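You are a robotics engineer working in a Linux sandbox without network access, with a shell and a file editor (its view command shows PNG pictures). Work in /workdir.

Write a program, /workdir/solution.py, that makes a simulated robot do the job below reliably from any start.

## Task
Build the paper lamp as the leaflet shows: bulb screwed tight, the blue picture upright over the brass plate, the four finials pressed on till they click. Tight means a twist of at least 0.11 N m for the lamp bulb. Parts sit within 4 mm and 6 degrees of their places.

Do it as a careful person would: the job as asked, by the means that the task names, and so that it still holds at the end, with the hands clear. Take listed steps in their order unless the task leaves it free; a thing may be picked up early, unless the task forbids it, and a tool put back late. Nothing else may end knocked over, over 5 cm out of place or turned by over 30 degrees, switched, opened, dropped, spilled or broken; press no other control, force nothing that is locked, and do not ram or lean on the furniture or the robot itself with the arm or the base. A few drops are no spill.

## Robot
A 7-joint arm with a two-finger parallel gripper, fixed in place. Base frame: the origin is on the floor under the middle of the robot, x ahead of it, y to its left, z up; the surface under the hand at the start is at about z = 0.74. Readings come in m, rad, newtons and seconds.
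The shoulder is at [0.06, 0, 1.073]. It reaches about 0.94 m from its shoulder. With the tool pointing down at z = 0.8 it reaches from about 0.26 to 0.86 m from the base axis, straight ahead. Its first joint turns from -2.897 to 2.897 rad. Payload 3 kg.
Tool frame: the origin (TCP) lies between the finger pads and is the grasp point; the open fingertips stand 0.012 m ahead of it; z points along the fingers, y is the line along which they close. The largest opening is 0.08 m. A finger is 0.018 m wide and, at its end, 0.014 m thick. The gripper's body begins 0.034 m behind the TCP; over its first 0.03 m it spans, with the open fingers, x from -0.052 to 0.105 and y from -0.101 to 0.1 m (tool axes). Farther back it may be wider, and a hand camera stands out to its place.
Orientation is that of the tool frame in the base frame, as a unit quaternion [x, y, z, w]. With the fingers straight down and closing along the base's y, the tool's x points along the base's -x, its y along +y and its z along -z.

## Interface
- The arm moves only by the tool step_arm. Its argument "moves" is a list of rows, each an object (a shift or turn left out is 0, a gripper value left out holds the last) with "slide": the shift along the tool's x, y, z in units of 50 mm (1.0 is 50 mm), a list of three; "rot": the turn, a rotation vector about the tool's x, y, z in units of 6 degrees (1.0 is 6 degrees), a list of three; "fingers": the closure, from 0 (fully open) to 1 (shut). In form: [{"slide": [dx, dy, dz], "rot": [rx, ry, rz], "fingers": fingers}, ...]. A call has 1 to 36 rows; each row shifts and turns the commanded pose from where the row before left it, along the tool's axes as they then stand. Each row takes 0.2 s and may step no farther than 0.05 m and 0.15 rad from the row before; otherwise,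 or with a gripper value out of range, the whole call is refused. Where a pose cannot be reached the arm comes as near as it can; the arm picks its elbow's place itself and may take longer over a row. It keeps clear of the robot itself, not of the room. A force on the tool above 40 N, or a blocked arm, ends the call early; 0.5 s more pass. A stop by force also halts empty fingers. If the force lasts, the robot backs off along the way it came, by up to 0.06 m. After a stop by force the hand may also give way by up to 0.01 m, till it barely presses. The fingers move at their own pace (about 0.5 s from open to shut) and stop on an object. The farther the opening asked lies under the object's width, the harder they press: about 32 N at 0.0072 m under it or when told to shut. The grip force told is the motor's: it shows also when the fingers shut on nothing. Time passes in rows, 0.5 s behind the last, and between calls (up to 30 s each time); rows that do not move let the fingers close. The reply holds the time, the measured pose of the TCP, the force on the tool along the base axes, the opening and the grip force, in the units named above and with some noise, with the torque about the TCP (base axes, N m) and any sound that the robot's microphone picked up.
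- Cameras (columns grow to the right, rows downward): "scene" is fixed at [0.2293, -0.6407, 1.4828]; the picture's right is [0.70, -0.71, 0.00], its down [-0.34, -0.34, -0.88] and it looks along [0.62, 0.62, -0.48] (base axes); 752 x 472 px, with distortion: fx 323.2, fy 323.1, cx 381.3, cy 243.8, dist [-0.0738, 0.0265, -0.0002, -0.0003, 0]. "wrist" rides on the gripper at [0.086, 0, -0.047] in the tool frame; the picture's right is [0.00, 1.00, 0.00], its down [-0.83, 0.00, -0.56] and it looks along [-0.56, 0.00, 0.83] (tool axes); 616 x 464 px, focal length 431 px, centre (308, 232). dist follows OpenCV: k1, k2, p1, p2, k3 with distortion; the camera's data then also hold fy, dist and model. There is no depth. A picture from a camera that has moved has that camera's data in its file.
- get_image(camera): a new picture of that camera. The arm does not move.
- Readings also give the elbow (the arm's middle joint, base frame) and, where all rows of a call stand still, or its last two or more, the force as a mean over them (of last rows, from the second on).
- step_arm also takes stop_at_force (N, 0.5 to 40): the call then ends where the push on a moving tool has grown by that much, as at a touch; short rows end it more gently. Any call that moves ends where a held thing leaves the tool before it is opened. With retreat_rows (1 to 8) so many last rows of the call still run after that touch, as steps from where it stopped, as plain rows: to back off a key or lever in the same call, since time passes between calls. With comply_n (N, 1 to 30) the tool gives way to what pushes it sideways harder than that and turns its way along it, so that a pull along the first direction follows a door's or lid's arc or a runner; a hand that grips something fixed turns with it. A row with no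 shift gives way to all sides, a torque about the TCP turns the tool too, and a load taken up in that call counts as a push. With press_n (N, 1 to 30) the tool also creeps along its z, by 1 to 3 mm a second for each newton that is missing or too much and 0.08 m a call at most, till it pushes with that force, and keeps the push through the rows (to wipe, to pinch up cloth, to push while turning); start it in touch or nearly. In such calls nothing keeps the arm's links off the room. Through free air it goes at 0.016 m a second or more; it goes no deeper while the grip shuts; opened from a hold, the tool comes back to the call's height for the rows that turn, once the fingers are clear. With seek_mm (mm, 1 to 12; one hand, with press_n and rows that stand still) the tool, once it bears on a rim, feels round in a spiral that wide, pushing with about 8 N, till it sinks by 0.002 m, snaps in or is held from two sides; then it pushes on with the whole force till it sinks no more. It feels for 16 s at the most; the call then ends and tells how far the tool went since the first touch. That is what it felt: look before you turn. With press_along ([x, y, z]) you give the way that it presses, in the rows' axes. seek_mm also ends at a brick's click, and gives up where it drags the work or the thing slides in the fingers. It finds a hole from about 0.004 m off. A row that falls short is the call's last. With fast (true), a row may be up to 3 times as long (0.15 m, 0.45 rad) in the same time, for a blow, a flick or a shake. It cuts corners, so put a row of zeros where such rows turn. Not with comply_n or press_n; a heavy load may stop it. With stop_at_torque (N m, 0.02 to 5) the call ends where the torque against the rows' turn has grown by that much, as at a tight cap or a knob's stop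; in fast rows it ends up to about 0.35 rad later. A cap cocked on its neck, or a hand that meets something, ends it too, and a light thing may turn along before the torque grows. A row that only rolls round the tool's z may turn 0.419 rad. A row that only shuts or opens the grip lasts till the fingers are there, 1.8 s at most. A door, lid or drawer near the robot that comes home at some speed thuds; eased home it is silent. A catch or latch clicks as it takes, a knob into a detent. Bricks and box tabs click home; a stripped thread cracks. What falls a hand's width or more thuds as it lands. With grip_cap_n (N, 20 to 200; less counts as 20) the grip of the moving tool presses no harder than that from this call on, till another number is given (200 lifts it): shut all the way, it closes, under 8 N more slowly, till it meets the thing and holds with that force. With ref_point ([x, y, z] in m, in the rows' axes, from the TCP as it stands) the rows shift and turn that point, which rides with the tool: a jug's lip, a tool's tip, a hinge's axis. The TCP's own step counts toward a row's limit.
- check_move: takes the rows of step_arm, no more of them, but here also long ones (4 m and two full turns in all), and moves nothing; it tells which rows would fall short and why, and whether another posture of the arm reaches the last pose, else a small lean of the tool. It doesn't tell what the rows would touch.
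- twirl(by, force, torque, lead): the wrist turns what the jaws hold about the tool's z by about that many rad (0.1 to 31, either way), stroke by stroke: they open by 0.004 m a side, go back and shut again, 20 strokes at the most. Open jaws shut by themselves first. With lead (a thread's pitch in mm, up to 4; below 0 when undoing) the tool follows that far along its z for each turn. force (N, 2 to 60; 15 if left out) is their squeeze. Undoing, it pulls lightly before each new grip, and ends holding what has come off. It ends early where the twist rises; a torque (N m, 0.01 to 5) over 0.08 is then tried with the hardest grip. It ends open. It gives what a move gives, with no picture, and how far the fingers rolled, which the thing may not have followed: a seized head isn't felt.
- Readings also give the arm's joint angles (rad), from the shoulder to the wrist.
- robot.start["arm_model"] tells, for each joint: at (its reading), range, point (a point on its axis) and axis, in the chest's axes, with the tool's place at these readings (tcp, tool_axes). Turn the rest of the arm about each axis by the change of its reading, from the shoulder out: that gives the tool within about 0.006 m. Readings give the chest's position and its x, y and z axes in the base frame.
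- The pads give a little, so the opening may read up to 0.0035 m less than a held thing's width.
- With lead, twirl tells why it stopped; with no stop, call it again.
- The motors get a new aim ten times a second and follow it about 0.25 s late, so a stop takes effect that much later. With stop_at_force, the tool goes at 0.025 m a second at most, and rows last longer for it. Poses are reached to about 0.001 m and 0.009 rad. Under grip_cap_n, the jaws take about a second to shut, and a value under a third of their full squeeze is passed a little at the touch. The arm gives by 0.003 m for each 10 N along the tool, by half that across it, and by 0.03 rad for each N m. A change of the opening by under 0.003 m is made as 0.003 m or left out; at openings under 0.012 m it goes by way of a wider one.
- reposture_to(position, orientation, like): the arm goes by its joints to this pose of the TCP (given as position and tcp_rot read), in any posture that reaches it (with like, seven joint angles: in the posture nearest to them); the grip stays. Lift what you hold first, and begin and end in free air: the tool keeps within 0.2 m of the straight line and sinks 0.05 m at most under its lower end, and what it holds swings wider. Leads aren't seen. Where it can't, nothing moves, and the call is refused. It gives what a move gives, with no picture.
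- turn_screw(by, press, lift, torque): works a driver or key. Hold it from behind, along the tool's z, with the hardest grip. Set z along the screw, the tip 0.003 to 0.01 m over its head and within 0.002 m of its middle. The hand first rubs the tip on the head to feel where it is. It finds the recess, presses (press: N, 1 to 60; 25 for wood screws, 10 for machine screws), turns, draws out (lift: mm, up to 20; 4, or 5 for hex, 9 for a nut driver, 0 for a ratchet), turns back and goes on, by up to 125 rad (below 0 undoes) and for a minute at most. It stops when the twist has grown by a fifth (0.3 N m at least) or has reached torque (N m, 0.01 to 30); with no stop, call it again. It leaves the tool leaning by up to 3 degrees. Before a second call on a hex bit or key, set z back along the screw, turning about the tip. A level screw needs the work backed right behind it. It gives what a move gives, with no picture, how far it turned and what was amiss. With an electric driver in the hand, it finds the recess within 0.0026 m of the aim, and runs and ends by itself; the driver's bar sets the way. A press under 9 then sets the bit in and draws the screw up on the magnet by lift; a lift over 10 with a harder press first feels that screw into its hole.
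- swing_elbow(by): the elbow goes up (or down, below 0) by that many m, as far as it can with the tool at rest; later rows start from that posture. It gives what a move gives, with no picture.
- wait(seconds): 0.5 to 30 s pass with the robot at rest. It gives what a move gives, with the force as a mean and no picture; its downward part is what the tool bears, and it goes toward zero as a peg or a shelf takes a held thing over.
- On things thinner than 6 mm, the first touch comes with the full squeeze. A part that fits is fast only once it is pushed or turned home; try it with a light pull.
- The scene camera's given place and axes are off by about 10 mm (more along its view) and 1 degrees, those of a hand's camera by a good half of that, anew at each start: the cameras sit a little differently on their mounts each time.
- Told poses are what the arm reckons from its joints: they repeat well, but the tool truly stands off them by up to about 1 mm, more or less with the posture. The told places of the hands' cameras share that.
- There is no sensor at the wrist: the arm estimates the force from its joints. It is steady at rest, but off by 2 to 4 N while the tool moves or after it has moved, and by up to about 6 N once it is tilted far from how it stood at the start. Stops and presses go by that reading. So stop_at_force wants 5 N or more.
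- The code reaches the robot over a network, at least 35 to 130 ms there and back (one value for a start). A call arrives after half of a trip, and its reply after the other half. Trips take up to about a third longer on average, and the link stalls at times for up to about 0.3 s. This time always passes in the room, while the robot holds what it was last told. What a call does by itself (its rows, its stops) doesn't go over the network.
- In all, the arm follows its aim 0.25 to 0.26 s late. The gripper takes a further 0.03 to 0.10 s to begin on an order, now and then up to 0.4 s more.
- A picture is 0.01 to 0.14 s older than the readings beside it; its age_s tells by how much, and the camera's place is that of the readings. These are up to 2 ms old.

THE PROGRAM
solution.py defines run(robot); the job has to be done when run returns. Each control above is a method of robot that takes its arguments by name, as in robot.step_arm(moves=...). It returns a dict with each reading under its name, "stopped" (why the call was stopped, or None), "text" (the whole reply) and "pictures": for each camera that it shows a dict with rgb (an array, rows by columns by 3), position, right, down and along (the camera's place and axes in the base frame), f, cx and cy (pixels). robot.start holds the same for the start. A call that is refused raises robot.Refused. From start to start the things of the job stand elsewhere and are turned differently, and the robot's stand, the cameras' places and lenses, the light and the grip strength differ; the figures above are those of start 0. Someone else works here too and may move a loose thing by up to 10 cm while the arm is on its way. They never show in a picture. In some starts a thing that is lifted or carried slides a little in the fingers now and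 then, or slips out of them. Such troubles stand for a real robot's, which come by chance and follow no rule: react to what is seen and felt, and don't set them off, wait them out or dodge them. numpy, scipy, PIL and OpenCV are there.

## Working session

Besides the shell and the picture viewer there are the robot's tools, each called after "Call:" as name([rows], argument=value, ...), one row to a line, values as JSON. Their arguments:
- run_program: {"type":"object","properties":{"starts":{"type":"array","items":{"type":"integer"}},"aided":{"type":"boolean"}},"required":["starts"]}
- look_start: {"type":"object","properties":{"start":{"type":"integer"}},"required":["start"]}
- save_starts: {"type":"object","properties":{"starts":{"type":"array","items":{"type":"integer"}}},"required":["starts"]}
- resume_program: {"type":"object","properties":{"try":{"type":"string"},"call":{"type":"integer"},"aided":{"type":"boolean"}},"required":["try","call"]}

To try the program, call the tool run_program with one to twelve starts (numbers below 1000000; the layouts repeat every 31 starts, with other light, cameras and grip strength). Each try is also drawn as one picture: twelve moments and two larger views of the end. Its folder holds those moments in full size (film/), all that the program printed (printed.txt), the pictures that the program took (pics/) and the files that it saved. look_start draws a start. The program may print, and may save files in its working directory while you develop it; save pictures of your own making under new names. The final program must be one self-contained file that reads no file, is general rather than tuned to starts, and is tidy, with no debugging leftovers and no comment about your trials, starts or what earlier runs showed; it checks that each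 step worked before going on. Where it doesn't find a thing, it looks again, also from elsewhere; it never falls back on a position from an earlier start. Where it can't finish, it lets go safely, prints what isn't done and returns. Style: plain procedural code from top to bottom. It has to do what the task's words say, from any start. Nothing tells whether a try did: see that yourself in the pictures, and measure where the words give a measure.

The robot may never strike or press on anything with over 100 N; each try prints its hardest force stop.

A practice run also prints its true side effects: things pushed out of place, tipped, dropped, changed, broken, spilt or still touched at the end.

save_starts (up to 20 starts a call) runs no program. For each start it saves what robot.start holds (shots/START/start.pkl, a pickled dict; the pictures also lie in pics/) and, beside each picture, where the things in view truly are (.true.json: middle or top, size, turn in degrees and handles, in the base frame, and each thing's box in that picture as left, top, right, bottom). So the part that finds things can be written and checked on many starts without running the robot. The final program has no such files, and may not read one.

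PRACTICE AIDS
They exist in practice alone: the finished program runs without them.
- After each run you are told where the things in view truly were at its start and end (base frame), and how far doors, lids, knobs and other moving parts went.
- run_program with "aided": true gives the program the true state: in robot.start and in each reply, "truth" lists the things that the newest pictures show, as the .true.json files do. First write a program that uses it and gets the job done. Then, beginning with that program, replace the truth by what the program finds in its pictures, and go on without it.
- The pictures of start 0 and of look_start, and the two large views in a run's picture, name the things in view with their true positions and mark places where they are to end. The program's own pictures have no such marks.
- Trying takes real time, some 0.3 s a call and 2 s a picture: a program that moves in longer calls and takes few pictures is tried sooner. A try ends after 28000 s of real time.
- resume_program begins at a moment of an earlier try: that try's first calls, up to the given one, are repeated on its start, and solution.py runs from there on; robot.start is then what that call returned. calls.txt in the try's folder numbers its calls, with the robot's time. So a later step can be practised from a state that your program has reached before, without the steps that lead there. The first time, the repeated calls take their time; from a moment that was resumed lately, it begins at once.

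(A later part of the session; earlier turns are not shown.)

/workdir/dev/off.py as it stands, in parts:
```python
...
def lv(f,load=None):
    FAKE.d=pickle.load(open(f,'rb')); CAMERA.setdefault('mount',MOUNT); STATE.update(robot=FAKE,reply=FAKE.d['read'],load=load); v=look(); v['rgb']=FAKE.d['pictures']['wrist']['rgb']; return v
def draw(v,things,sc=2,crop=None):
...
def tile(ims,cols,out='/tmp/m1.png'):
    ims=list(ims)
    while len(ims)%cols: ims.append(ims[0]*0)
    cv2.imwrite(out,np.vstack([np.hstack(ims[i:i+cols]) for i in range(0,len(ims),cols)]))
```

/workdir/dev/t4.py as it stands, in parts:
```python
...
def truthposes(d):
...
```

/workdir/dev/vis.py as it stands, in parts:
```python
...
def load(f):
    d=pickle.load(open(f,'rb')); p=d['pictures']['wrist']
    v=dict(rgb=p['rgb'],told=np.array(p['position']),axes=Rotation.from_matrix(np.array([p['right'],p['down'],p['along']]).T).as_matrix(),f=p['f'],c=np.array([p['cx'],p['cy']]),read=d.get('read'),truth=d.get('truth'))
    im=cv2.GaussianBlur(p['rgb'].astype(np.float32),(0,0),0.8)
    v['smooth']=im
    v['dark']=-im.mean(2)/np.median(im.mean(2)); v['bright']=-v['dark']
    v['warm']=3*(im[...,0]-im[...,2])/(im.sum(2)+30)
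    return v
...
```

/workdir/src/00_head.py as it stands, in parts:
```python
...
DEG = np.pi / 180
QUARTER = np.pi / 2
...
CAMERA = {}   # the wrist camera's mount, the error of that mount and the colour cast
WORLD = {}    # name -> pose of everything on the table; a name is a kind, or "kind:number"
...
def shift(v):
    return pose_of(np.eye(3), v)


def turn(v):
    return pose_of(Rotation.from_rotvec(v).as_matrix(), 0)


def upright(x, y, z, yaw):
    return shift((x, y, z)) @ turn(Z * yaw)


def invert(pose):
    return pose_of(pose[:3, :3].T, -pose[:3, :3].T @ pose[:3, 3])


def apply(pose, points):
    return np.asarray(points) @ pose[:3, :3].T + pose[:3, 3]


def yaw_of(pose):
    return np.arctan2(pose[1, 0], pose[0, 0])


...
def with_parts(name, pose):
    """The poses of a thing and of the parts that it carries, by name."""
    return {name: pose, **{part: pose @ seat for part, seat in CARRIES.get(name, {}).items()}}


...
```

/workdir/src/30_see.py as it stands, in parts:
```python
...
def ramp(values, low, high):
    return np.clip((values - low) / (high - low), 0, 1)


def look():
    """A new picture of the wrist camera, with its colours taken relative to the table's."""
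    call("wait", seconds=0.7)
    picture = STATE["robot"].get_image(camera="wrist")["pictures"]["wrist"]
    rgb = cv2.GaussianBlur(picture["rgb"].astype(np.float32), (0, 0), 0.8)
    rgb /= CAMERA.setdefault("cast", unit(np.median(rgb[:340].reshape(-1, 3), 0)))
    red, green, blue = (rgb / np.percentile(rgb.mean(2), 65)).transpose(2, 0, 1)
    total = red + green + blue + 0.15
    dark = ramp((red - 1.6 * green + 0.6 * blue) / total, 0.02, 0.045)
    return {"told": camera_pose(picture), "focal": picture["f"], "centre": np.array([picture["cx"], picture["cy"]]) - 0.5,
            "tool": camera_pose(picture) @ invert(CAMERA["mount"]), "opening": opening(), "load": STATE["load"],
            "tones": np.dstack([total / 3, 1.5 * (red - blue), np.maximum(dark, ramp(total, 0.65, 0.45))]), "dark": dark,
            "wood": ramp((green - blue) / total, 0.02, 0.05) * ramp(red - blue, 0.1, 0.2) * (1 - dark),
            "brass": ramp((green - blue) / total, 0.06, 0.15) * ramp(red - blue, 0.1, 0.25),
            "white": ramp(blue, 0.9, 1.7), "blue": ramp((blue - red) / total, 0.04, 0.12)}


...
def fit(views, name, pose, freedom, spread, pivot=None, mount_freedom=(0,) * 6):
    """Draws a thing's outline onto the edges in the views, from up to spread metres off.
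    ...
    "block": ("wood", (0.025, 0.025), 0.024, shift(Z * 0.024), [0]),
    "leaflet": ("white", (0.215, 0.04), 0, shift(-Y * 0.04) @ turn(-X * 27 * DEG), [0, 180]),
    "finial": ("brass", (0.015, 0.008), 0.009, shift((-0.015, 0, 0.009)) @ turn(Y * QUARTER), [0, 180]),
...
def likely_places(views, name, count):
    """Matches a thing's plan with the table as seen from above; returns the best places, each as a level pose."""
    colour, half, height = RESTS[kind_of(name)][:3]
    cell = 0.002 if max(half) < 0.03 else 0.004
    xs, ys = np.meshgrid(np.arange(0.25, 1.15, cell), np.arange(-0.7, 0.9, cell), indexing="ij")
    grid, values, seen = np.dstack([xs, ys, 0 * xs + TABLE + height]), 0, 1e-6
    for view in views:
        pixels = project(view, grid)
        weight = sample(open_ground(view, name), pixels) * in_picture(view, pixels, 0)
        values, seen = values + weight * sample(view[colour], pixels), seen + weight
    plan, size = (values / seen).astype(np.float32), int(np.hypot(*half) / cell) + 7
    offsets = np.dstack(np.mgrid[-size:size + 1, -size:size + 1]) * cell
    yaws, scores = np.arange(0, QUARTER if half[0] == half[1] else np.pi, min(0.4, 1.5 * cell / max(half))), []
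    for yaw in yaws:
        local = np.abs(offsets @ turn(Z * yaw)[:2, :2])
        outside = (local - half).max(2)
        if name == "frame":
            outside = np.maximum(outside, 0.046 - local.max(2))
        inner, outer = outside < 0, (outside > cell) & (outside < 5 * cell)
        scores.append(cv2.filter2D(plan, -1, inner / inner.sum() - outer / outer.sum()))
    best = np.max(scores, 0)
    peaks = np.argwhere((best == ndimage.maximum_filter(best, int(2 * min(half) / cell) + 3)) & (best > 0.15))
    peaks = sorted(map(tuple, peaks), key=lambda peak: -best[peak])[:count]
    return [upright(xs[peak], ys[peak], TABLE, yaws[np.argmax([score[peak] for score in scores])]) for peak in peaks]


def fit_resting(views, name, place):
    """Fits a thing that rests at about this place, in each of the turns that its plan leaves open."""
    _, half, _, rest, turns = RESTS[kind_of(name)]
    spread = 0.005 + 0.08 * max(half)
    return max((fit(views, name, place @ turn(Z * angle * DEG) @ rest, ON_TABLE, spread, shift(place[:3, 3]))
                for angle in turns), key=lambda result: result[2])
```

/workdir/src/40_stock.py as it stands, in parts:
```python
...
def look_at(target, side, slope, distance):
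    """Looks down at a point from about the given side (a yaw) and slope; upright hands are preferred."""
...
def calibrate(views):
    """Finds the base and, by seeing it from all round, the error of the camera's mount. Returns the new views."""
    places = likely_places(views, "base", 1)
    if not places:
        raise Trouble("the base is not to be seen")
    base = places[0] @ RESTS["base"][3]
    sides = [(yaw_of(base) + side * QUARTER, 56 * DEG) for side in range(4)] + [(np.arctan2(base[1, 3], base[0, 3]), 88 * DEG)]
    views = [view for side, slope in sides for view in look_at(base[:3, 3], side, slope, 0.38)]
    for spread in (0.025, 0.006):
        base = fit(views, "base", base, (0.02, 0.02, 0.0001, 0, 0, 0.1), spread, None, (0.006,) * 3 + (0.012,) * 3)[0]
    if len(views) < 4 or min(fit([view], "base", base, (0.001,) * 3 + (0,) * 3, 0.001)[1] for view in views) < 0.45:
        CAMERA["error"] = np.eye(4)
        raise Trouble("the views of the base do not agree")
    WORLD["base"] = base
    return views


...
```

View /tmp/m1.png

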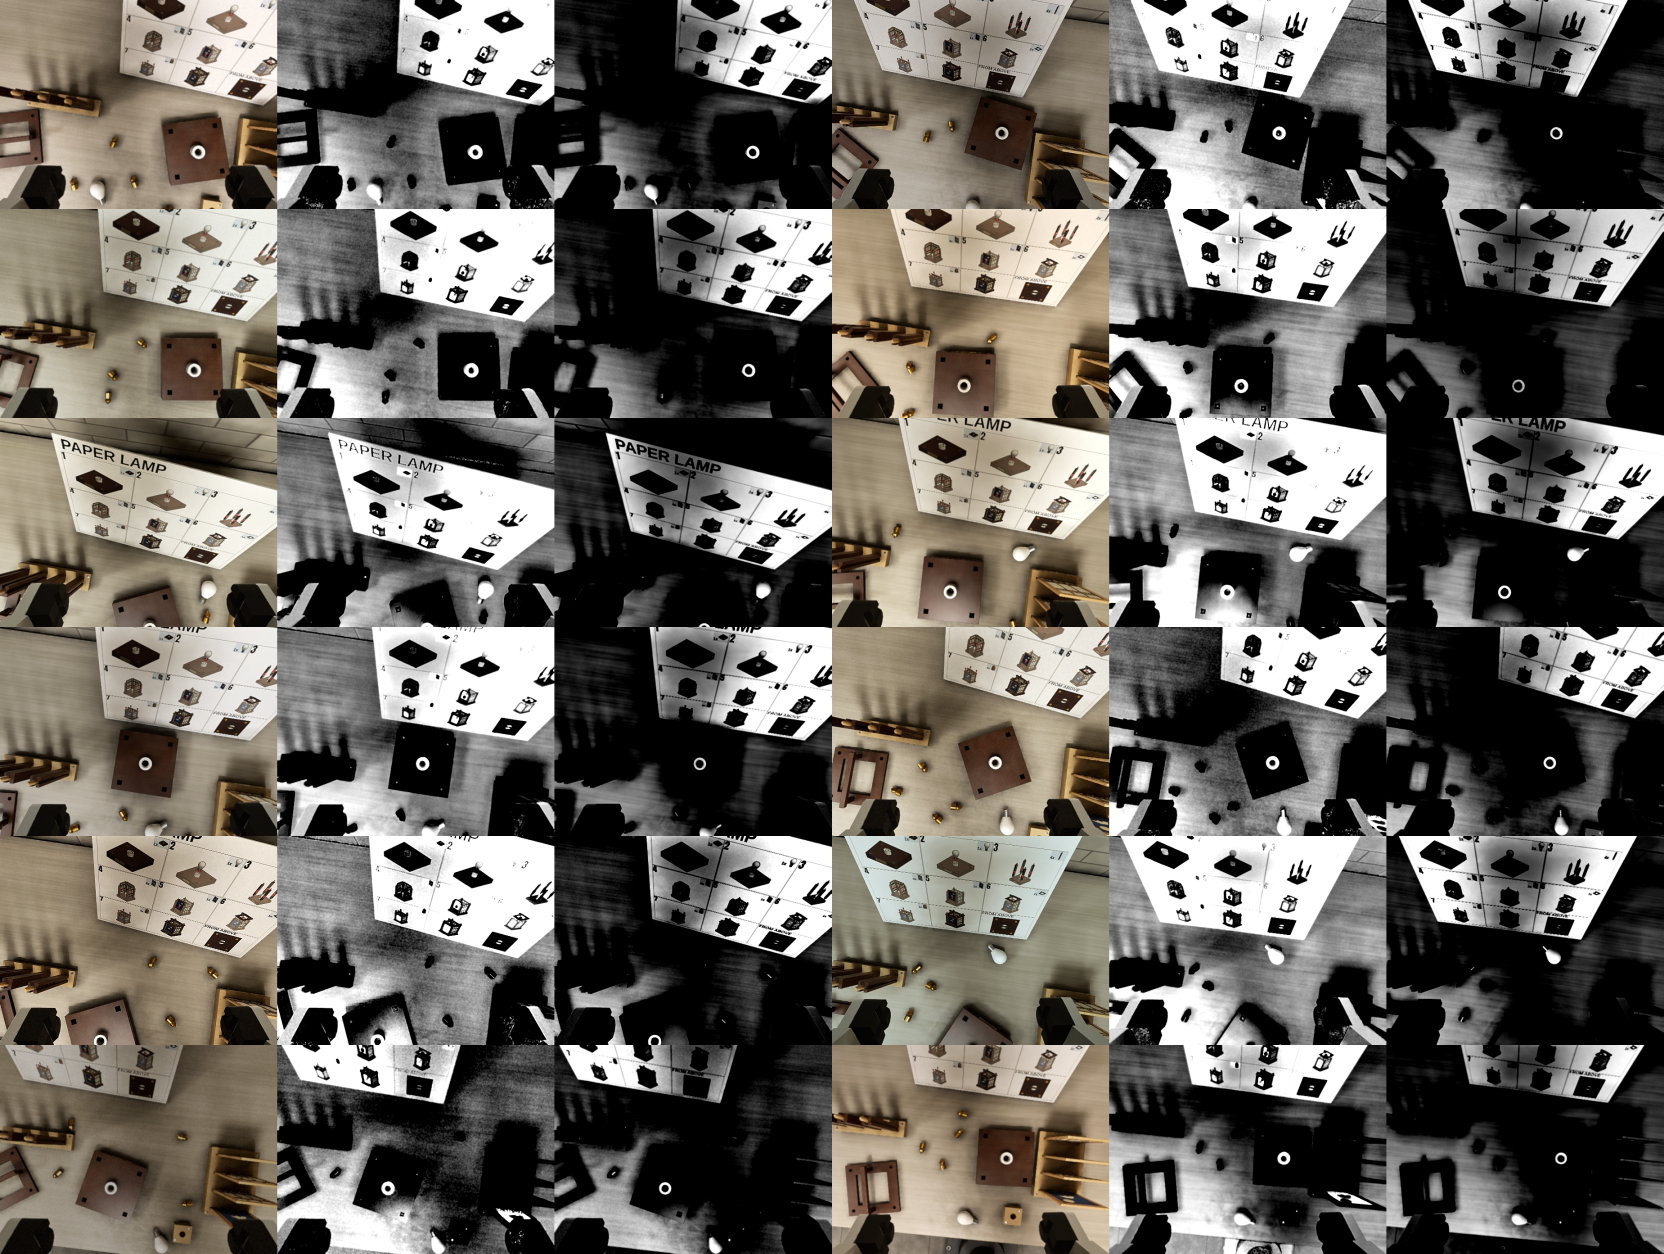

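```bash
cd /workdir && python3 - <<'E'
s=open('src/30_see.py').read()
s=s.replace('''"white": ramp(blue, 0.9, 1.7), "blue"''','''"white": ramp((blue - red) / total, 0, 0.06) * ramp(total, 1.5, 3), "blue"''')
old=s[s.index("    yaws, scores = np.arange(0, QUARTER if"):s.index("    return [upright(xs[peak]")]
new='''    period = 2 * np.pi if name == "leaflet" else QUARTER if half[0] == half[1] else np.pi
    yaws, scores = np.arange(0, period, min(0.4, 1.5 * cell / max(half))), []
    for yaw in yaws:
        local = offsets @ turn(Z * yaw)[:2, :2]
        outside = (np.abs(local) - half).max(2)
        if name == "frame":
            outside = np.maximum(outside, 0.046 - np.abs(local).max(2))
        inner, outer = outside < 0, (outside > cell) & (outside < 5 * cell)
        if name == "leaflet":
            outer &= local[..., 1] < half[1]
        scores.append(cv2.filter2D(plan, -1, inner / inner.sum() - outer / outer.sum()))
    best = np.max(scores, 0)
    peaks = np.argwhere((best == ndimage.maximum_filter(best, 11)) & (best > 0.15))
    peaks = sorted(map(tuple, peaks), key=lambda peak: -best[peak])[:count]
'''
s=s.replace(old,new)
s=s.replace('''"leaflet": ("white", (0.215, 0.04), 0, shift(-Y * 0.04) @ turn(-X * 27 * DEG), [0, 180]),''','''"leaflet": ("white", (0.215, 0.02), 0, shift(-Y * 0.02) @ turn(-X * 27 * DEG), [0]),''')
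open('src/30_see.py','w').write(s)
s=open('src/40_stock.py').read()
s=s.replace('''    views = [view for side, slope in sides for view in look_at(base[:3, 3], side, slope, 0.38)]
    for spread in (0.025, 0.006):
        base = fit(views, "base"''','''    near = [view for side, slope in sides for view in look_at(base[:3, 3], side, slope, 0.38)]
    for spread, used in ((0.025, near), (0.008, near + views)):
        base = fit(used, "base"''')
s=s.replace('''if len(views) < 4 or min(fit([view], "base", base, (0.001,) * 3 + (0,) * 3, 0.001)[1] for view in views) < 0.45:''','''if len(near) < 4 or min(fit([view], "base", base, (0.001,) * 3 + (0,) * 3, 0.001)[1] for view in near) < 0.45:''')
s=s.replace('''    WORLD["base"] = base
    return views''','''    WORLD["base"] = base
    return near''')
open('src/40_stock.py','w').write(s)
E
cat > dev/t2.py <<'E'
__name__='x'
exec(open('/workdir/dev/t4.py').read())
ims=[]
for d in sorted(glob.glob('runs/015_*')):
    CAMERA.clear(); WORLD.clear(); CAMERA['error']=np.eye(4); W,T=truthposes(d)
    V=[lv(f) for f in sorted(glob.glob(d+'/s?.pkl'))]; B=[lv(f) for f in sorted(glob.glob(d+'/b?.pkl'))]
    q=list(B); look_at=lambda *a:[q.pop()] if q else []
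    try: calibrate(V)
    except Trouble as t: print(t); continue
    pickle.dump(CAMERA['error'],open(d+'/err.pk','wb')); E=invert(pickle.load(open(d+'/errb.pk','rb')))@CAMERA['error']
    print(d,'  base err',(WORLD['base']-W['base'])[:2,3]*1000,'eye vs bundle',E[:3,3]*1000,Rotation.from_matrix(E[:3,:3]).as_rotvec()/DEG)
    for n in ('leaflet','frame','panel rack','post rack','block'):
        t0=time.time(); R=[fit_resting(V+B,n,p) for p in likely_places(V,n,4)]; b=max(R,key=lambda r:r[1]*r[2]); WORLD.update(with_parts(n,b[0]))
        print('    %s %s %s %.1fs'%(n,np.array([r[1] for r in R]),[int(r[2]) for r in R],time.time()-t0),(b[0]-W[n])[:2,3]*1000 if n in W else (apply(b[0],Z*0.15).round(3).tolist(),round(yaw_of(b[0])/DEG)))
    pickle.dump(dict(WORLD),open(d+'/world.pk','wb'))
    ims.append(draw(V[3],[(n,WORLD[n]) for n in ('leaflet','frame','post rack','panel rack','block')],1))
tile(ims[:9],3)
E
python3 dev/t2.py
```

```text
runs/015_start125   base err [1.43 1.15] eye vs bundle [-0.21 -0.09 -1.52] [-0.01  0.02 -0.04]
    leaflet [0.9  0.19 0.7  0.24] [3696, 271, 2870, 425] 2.7s ([0.969, -0.01, 0.876], -94)
    frame [0.85 0.33 0.3  0.25] [2333, 907, 793, 187] 1.3s [1.53 1.18]
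    panel rack [0.57 0.2  0.31 0.11] [3351, 1365, 1730, 276] 1.9s [-2.46  0.14]
    post rack [0.89 0.06 0.12 0.07] [4094, 620, 802, 566] 2.0s [1.23 1.46]
    block [0.91 0.01 0.06 0.04] [1455, 17, 96, 76] 1.1s [1.03 0.42]
runs/015_start127   base err [-0.73 -0.41] eye vs bundle [ 0.12 -0.44 -0.59] [-0.05 -0.01 -0.03]
    leaflet [0.8  0.64 0.52 0.24] [3583, 2275, 2642, 266] 2.7s ([0.957, 0.2, 0.876], -92)
    frame [0.92 0.32 0.3  0.29] [2484, 245, 1113, 926] 1.4s [-0.58 -0.24]
    panel rack [0.64 0.11 0.1 ] [4467, 271, 484] 1.5s [-5.22  0.01]
    post rack [0.95 0.13 0.07 0.12] [3418, 368, 309, 473] 1.6s [-0.58 -0.11]
    block [0.93 0.07 0.07 0.07] [894, 139, 141, 136] 0.9s [-1.64  0.26]
runs/015_start130   base err [ 0.15 -0.37] eye vs bundle [ 0.68 -0.18 -0.8 ] [-0.03 -0.09  0.02]
    leaflet [0.93 0.32 0.22 0.62] [4055, 488, 579, 2706] 2.1s ([0.955, 0.031, 0.877], -92)
    frame [0.84 0.3  0.26 0.28] [1975, 842, 586, 578] 1.3s [1.17 0.43]
    panel rack [0.69 0.11] [3789, 378] 1.1s [ 0.25 -0.39]
    post rack [0.88 0.09 0.04 0.15] [4223, 696, 338, 629] 2.1s [0.91 0.86]
    block [0.87 0.04 0.04 0.08] [1081, 82, 73, 151] 1.0s [0.03 0.01]
runs/015_start133   base err [-0.95 -0.01] eye vs bundle [ 0.18  0.37 -1.17] [ 0.06 -0.03 -0.01]
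    leaflet [0.89 0.34 0.29 0.61] [2910, 380, 460, 1912] 2.5s ([0.963, 0.111, 0.875], -89)
    frame [0.91 0.26 0.31 0.23] [3336, 1205, 868, 152] 1.5s [-1.14  0.16]
    panel rack [0.82 0.16 0.15] [2114, 510, 826] 1.4s [-0.83 -0.02]
    post rack [0.88 0.04 0.05 0.05] [6840, 319, 278, 296] 2.1s [-1.   0.3]
    block [0.85 0.02 0.02 0.02] [919, 32, 29, 29] 1.3s [-1.7  -0.51]
runs/015_start136   base err [-0.43 -0.59] eye vs bundle [ 0.28  0.49 -1.02] [ 0.09 -0.03  0.03]
    leaflet [0.78 0.23 0.29 0.37] [4216, 661, 576, 488] 2.6s ([0.829, 0.089, 0.875], -96)
    frame [0.79 0.37 0.31 0.18] [3163, 1593, 1043, 816] 1.7s [-0.16 -0.56]
    panel rack [0.47 0.75 0.31 0.12] [1427, 2282, 1342, 546] 1.5s [-1.16 -1.41]
    post rack [0.88 0.07 0.19 0.1 ] [5140, 562, 702, 409] 1.7s [-0.44 -0.67]
    block [0.97 0.04 0.04 0.01] [1304, 66, 66, 18] 1.1s [-1.18 -0.97]
runs/015_start139   base err [-0.11  0.14] eye vs bundle [ 0.27  0.27 -1.12] [ 0.04 -0.04  0.03]
    leaflet [0.26 0.81 0.02 0.24] [419, 3765, 6, 615] 2.6s ([0.907, 0.07, 0.876], -92)
    frame [0.81 0.29 0.27 0.25] [3136, 1090, 1014, 171] 1.5s [0.08 0.29]
    panel rack [0.64 0.18 0.09 0.42] [2761, 944, 382, 1928] 1.8s [-2.07 -0.24]
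    post rack [0.9  0.11 0.05 0.1 ] [5252, 813, 283, 866] 2.3s [0.31 0.37]
    block [0.97 0.04 0.04 0.06] [1322, 64, 63, 118] 1.2s [-0.71  0.05]
runs/015_start143   base err [ 0.82 -0.26] eye vs bundle [-0.64 -0.21 -0.77] [-0.01  0.07  0.02]
    leaflet [0.85 0.37 0.33 0.54] [4139, 422, 439, 2812] 2.7s ([0.933, 0.028, 0.876], -90)
    frame [0.83 0.34 0.34 0.26] [2005, 907, 689, 647] 1.4s [ 1.3  -0.22]
    panel rack [0.77 0.43 0.08 0.06] [2671, 1583, 332, 208] 1.7s [ 0.74 -0.51]
    post rack [0.93 0.07 0.06 0.12] [5250, 371, 260, 299] 1.9s [0.63 0.54]
    block [0.98 0.04 0.14 0.08] [536, 69, 266, 160] 1.1s [ 0.61 -0.17]
runs/015_start146   base err [-0.87  0.06] eye vs bundle [-0.2  -0.17 -1.04] [-0.01  0.03  0.02]
    leaflet [0.96 0.68 0.17 0.07] [3125, 2236, 216, 193] 2.8s ([1.023, 0.015, 0.876], -97)
    frame [0.9  0.3  0.33 0.28] [3234, 1350, 1079, 1000] 1.7s [-0.53  0.32]
    panel rack [0.81 0.18 0.08 0.3 ] [2979, 856, 314, 1287] 1.8s [-1.06 -0.65]
    post rack [0.93 0.07 0.14 0.08] [5787, 617, 695, 519] 2.3s [-0.61  0.09]
    block [0.92 0.06 0.06 0.06] [1223, 114, 118, 115] 1.2s [-1.48 -0.38]
runs/015_start149   base err [-0.4   0.05] eye vs bundle [ 0.56 -0.44 -0.35] [-0.05 -0.07  0.02]
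    leaflet [0.37 0.34 0.28 0.74] [466, 542, 768, 2311] 2.0s ([0.922, 0.041, 0.876], -97)
    frame [0.96 0.29 0.29 0.32] [3714, 1405, 734, 556] 1.3s [ 0.1  -0.22]
    panel rack [0.77 0.17 0.45 0.08] [2069, 616, 1183, 447] 1.2s [-0.13 -0.22]
    post rack [0.92 0.22 0.11 0.12] [6817, 2266, 606, 598] 2.0s [ 0.27 -0.23]
    block [0.89 0.05 0.04 0.03] [972, 87, 78, 51] 0.9s [-0.14 -0.57]
runs/015_start152   base err [ 1.08 -0.38] eye vs bundle [ 0.12  0.73 -0.43] [ 0.12 -0.01  0.03]
    leaflet [0.32 0.19 0.27 0.78] [611, 536, 1119, 2419] 1.9s ([0.93, 0.175, 0.876], -89)
    frame [0.87 0.23 0.28 0.23] [2330, 813, 645, 153] 1.0s [2.09 0.42]
    panel rack [0.79 0.19 0.4  0.1 ] [2958, 864, 1483, 371] 1.2s [ 1.32 -0.42]
    post rack [0.94 0.24] [4582, 1767] 1.1s [1.88 0.74]
    block [0.96 0.03 0.04 0.03] [1410, 51, 79, 51] 1.1s [ 1.17 -0.08]
```

```bash
cd /workdir; grep -h -E "twirl|truth bulb" runs/01[01]_start0/printed.txt | cut -c1-600 | head -12; grep -h -E "^(down|press|home|touch)" runs/01[013]_start0/printed.txt | cut -c1-330 | awk 'NR%4==1' | head -14; python3 - <<'E'
import json,numpy as np
for s in range(31):
    T={}
    for c in('scene','wrist'):
        for t in json.load(open(f'shots/{s}/pics/000_{c}.true.json'))['things']: T[tuple(t['centre'])]=t
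    b=[t for t in T.values() if 'base' in t['name']]
    print(s,round(float(np.hypot(*b[0]['centre'][:2])),2) if b else None,end='; ')
E
```

```text
  truth bulb [[[0.605, -0.013, 0.816], 16.0, 0]]
  truth bulb [[[0.605, -0.013, 0.816], 16.0, 0]]
twirl 76.2 [0.6048, -0.0133, 0.8251] F [-0.1, 0.32, -0.83] T [0.03, 0.01, -0.06] g 0.0549 0.0 ['fingers rolled: 12.008', 'strokes: 6']
  truth bulb [[[0.605, -0.013, 0.81], 49.0, 0]]
twirl 113.1 [0.6048, -0.0132, 0.8217] F [-1.12, -0.78, 0.68] T [0.01, -0.12, -0.12] g 0.0549 0.1 ['fingers rolled: 6.615', 'strokes: 5', 'stopped: the twist at the wrist rose to the torque asked for']
  truth bulb [[[0.605, -0.013, 0.807], 25.0, 0]]
twirl 86.4 [0.6054, -0.013, 0.8228] F [0.26, 0.01, 0.61] T [0.08, 0.08, -0.07] g 0.0553 0.0 ['fingers rolled: 18.151', 'strokes: 7']
  truth bulb [[[0.605, -0.013, 0.808], 54.0, 0]]
twirl 108.8 [0.6049, -0.0131, 0.8228] F [0.56, -1.39, -0.93] T [0.16, -0.08, -0.07] g 0.0556 0.1 ['fingers rolled: 0.559', 'strokes: 2', 'stopped: the twist at the wrist rose to the torque asked for']
  truth bulb [[[0.605, -0.013, 0.807], 17.0, 0]]
twirl 121.2 [0.605, -0.0128, 0.8228] F [1.32, -1.57, -0.42] T [0.21, 0.17, -0.03] g 0.056 0.1 ['fingers rolled: 0.035', 'strokes: 2', 'stopped: the twist at the wrist rose to the torque asked for']
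  truth bulb [[[0.605, -0.013, 0.807], 17.0, 0]]
down 16.4 [0.6051, -0.0127, 0.83] F [-1.8, -0.9, 2.7] T [0.16, -0.19, -0.01] g 0.036 32.1 ["stopped in row 10: the force on the tool changed by as much as was asked; the commanded pose now lies on the row's line, as far along as the tool got"]
press 167.1 [0.5458, 0.0468, 0.9289] F [-0.63, -0.59, 11.01] T [-0.02, 0.16, -0.04] g 0.0196 32.2 
press 208.2 [0.6655, 0.0471, 0.9287] F [-1.26, -1.12, 10.0] T [-0.07, 0.39, 0.15] g 0.0196 32.0 
home 268.1 [0.546, -0.0138, 0.9264] F [1.3, 0.5, 1.8] T [0.05, 0.12, 0.06] g 0.0042 32.4 ["stopped in row 30: the force on the tool changed by as much as was asked; the commanded pose now lies on the row's line, as far along as the tool got"]
home 320.8 [0.6657, -0.0136, 0.9263] F [-0.3, 0.1, 2.6] T [0.08, -0.06, 0.03] g 0.0042 32.0 ["stopped in row 30: the force on the tool changed by as much as was asked; the commanded pose now lies on the row's line, as far along as the tool got"]
touch 389.0 [0.5459, -0.0732, 0.9896] F [-0.1, -1.2, -0.2] T [0.22, -0.04, 0.03] g 0.0 24.8 ["stopped in row 12: the force on the tool changed by as much as was asked; the commanded pose now lies on the row's line, as far along as the tool got"]
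0 0.61; 1 0.73; 2 0.62; 3 0.77; 4 0.71; 5 0.64; 6 0.72; 7 0.65; 8 0.58; 9 0.66; 10 0.68; 11 0.66; 12 0.57; 13 0.73; 14 0.7; 15 0.67; 16 0.57; 17 0.79; 18 0.6; 19 0.76; 20 0.74; 21 0.83; 22 0.76; 23 0.74; 24 0.72; 25 0.6; 26 0.76; 27 0.84; 28 0.55; 29 0.74; 30 0.64; 
```

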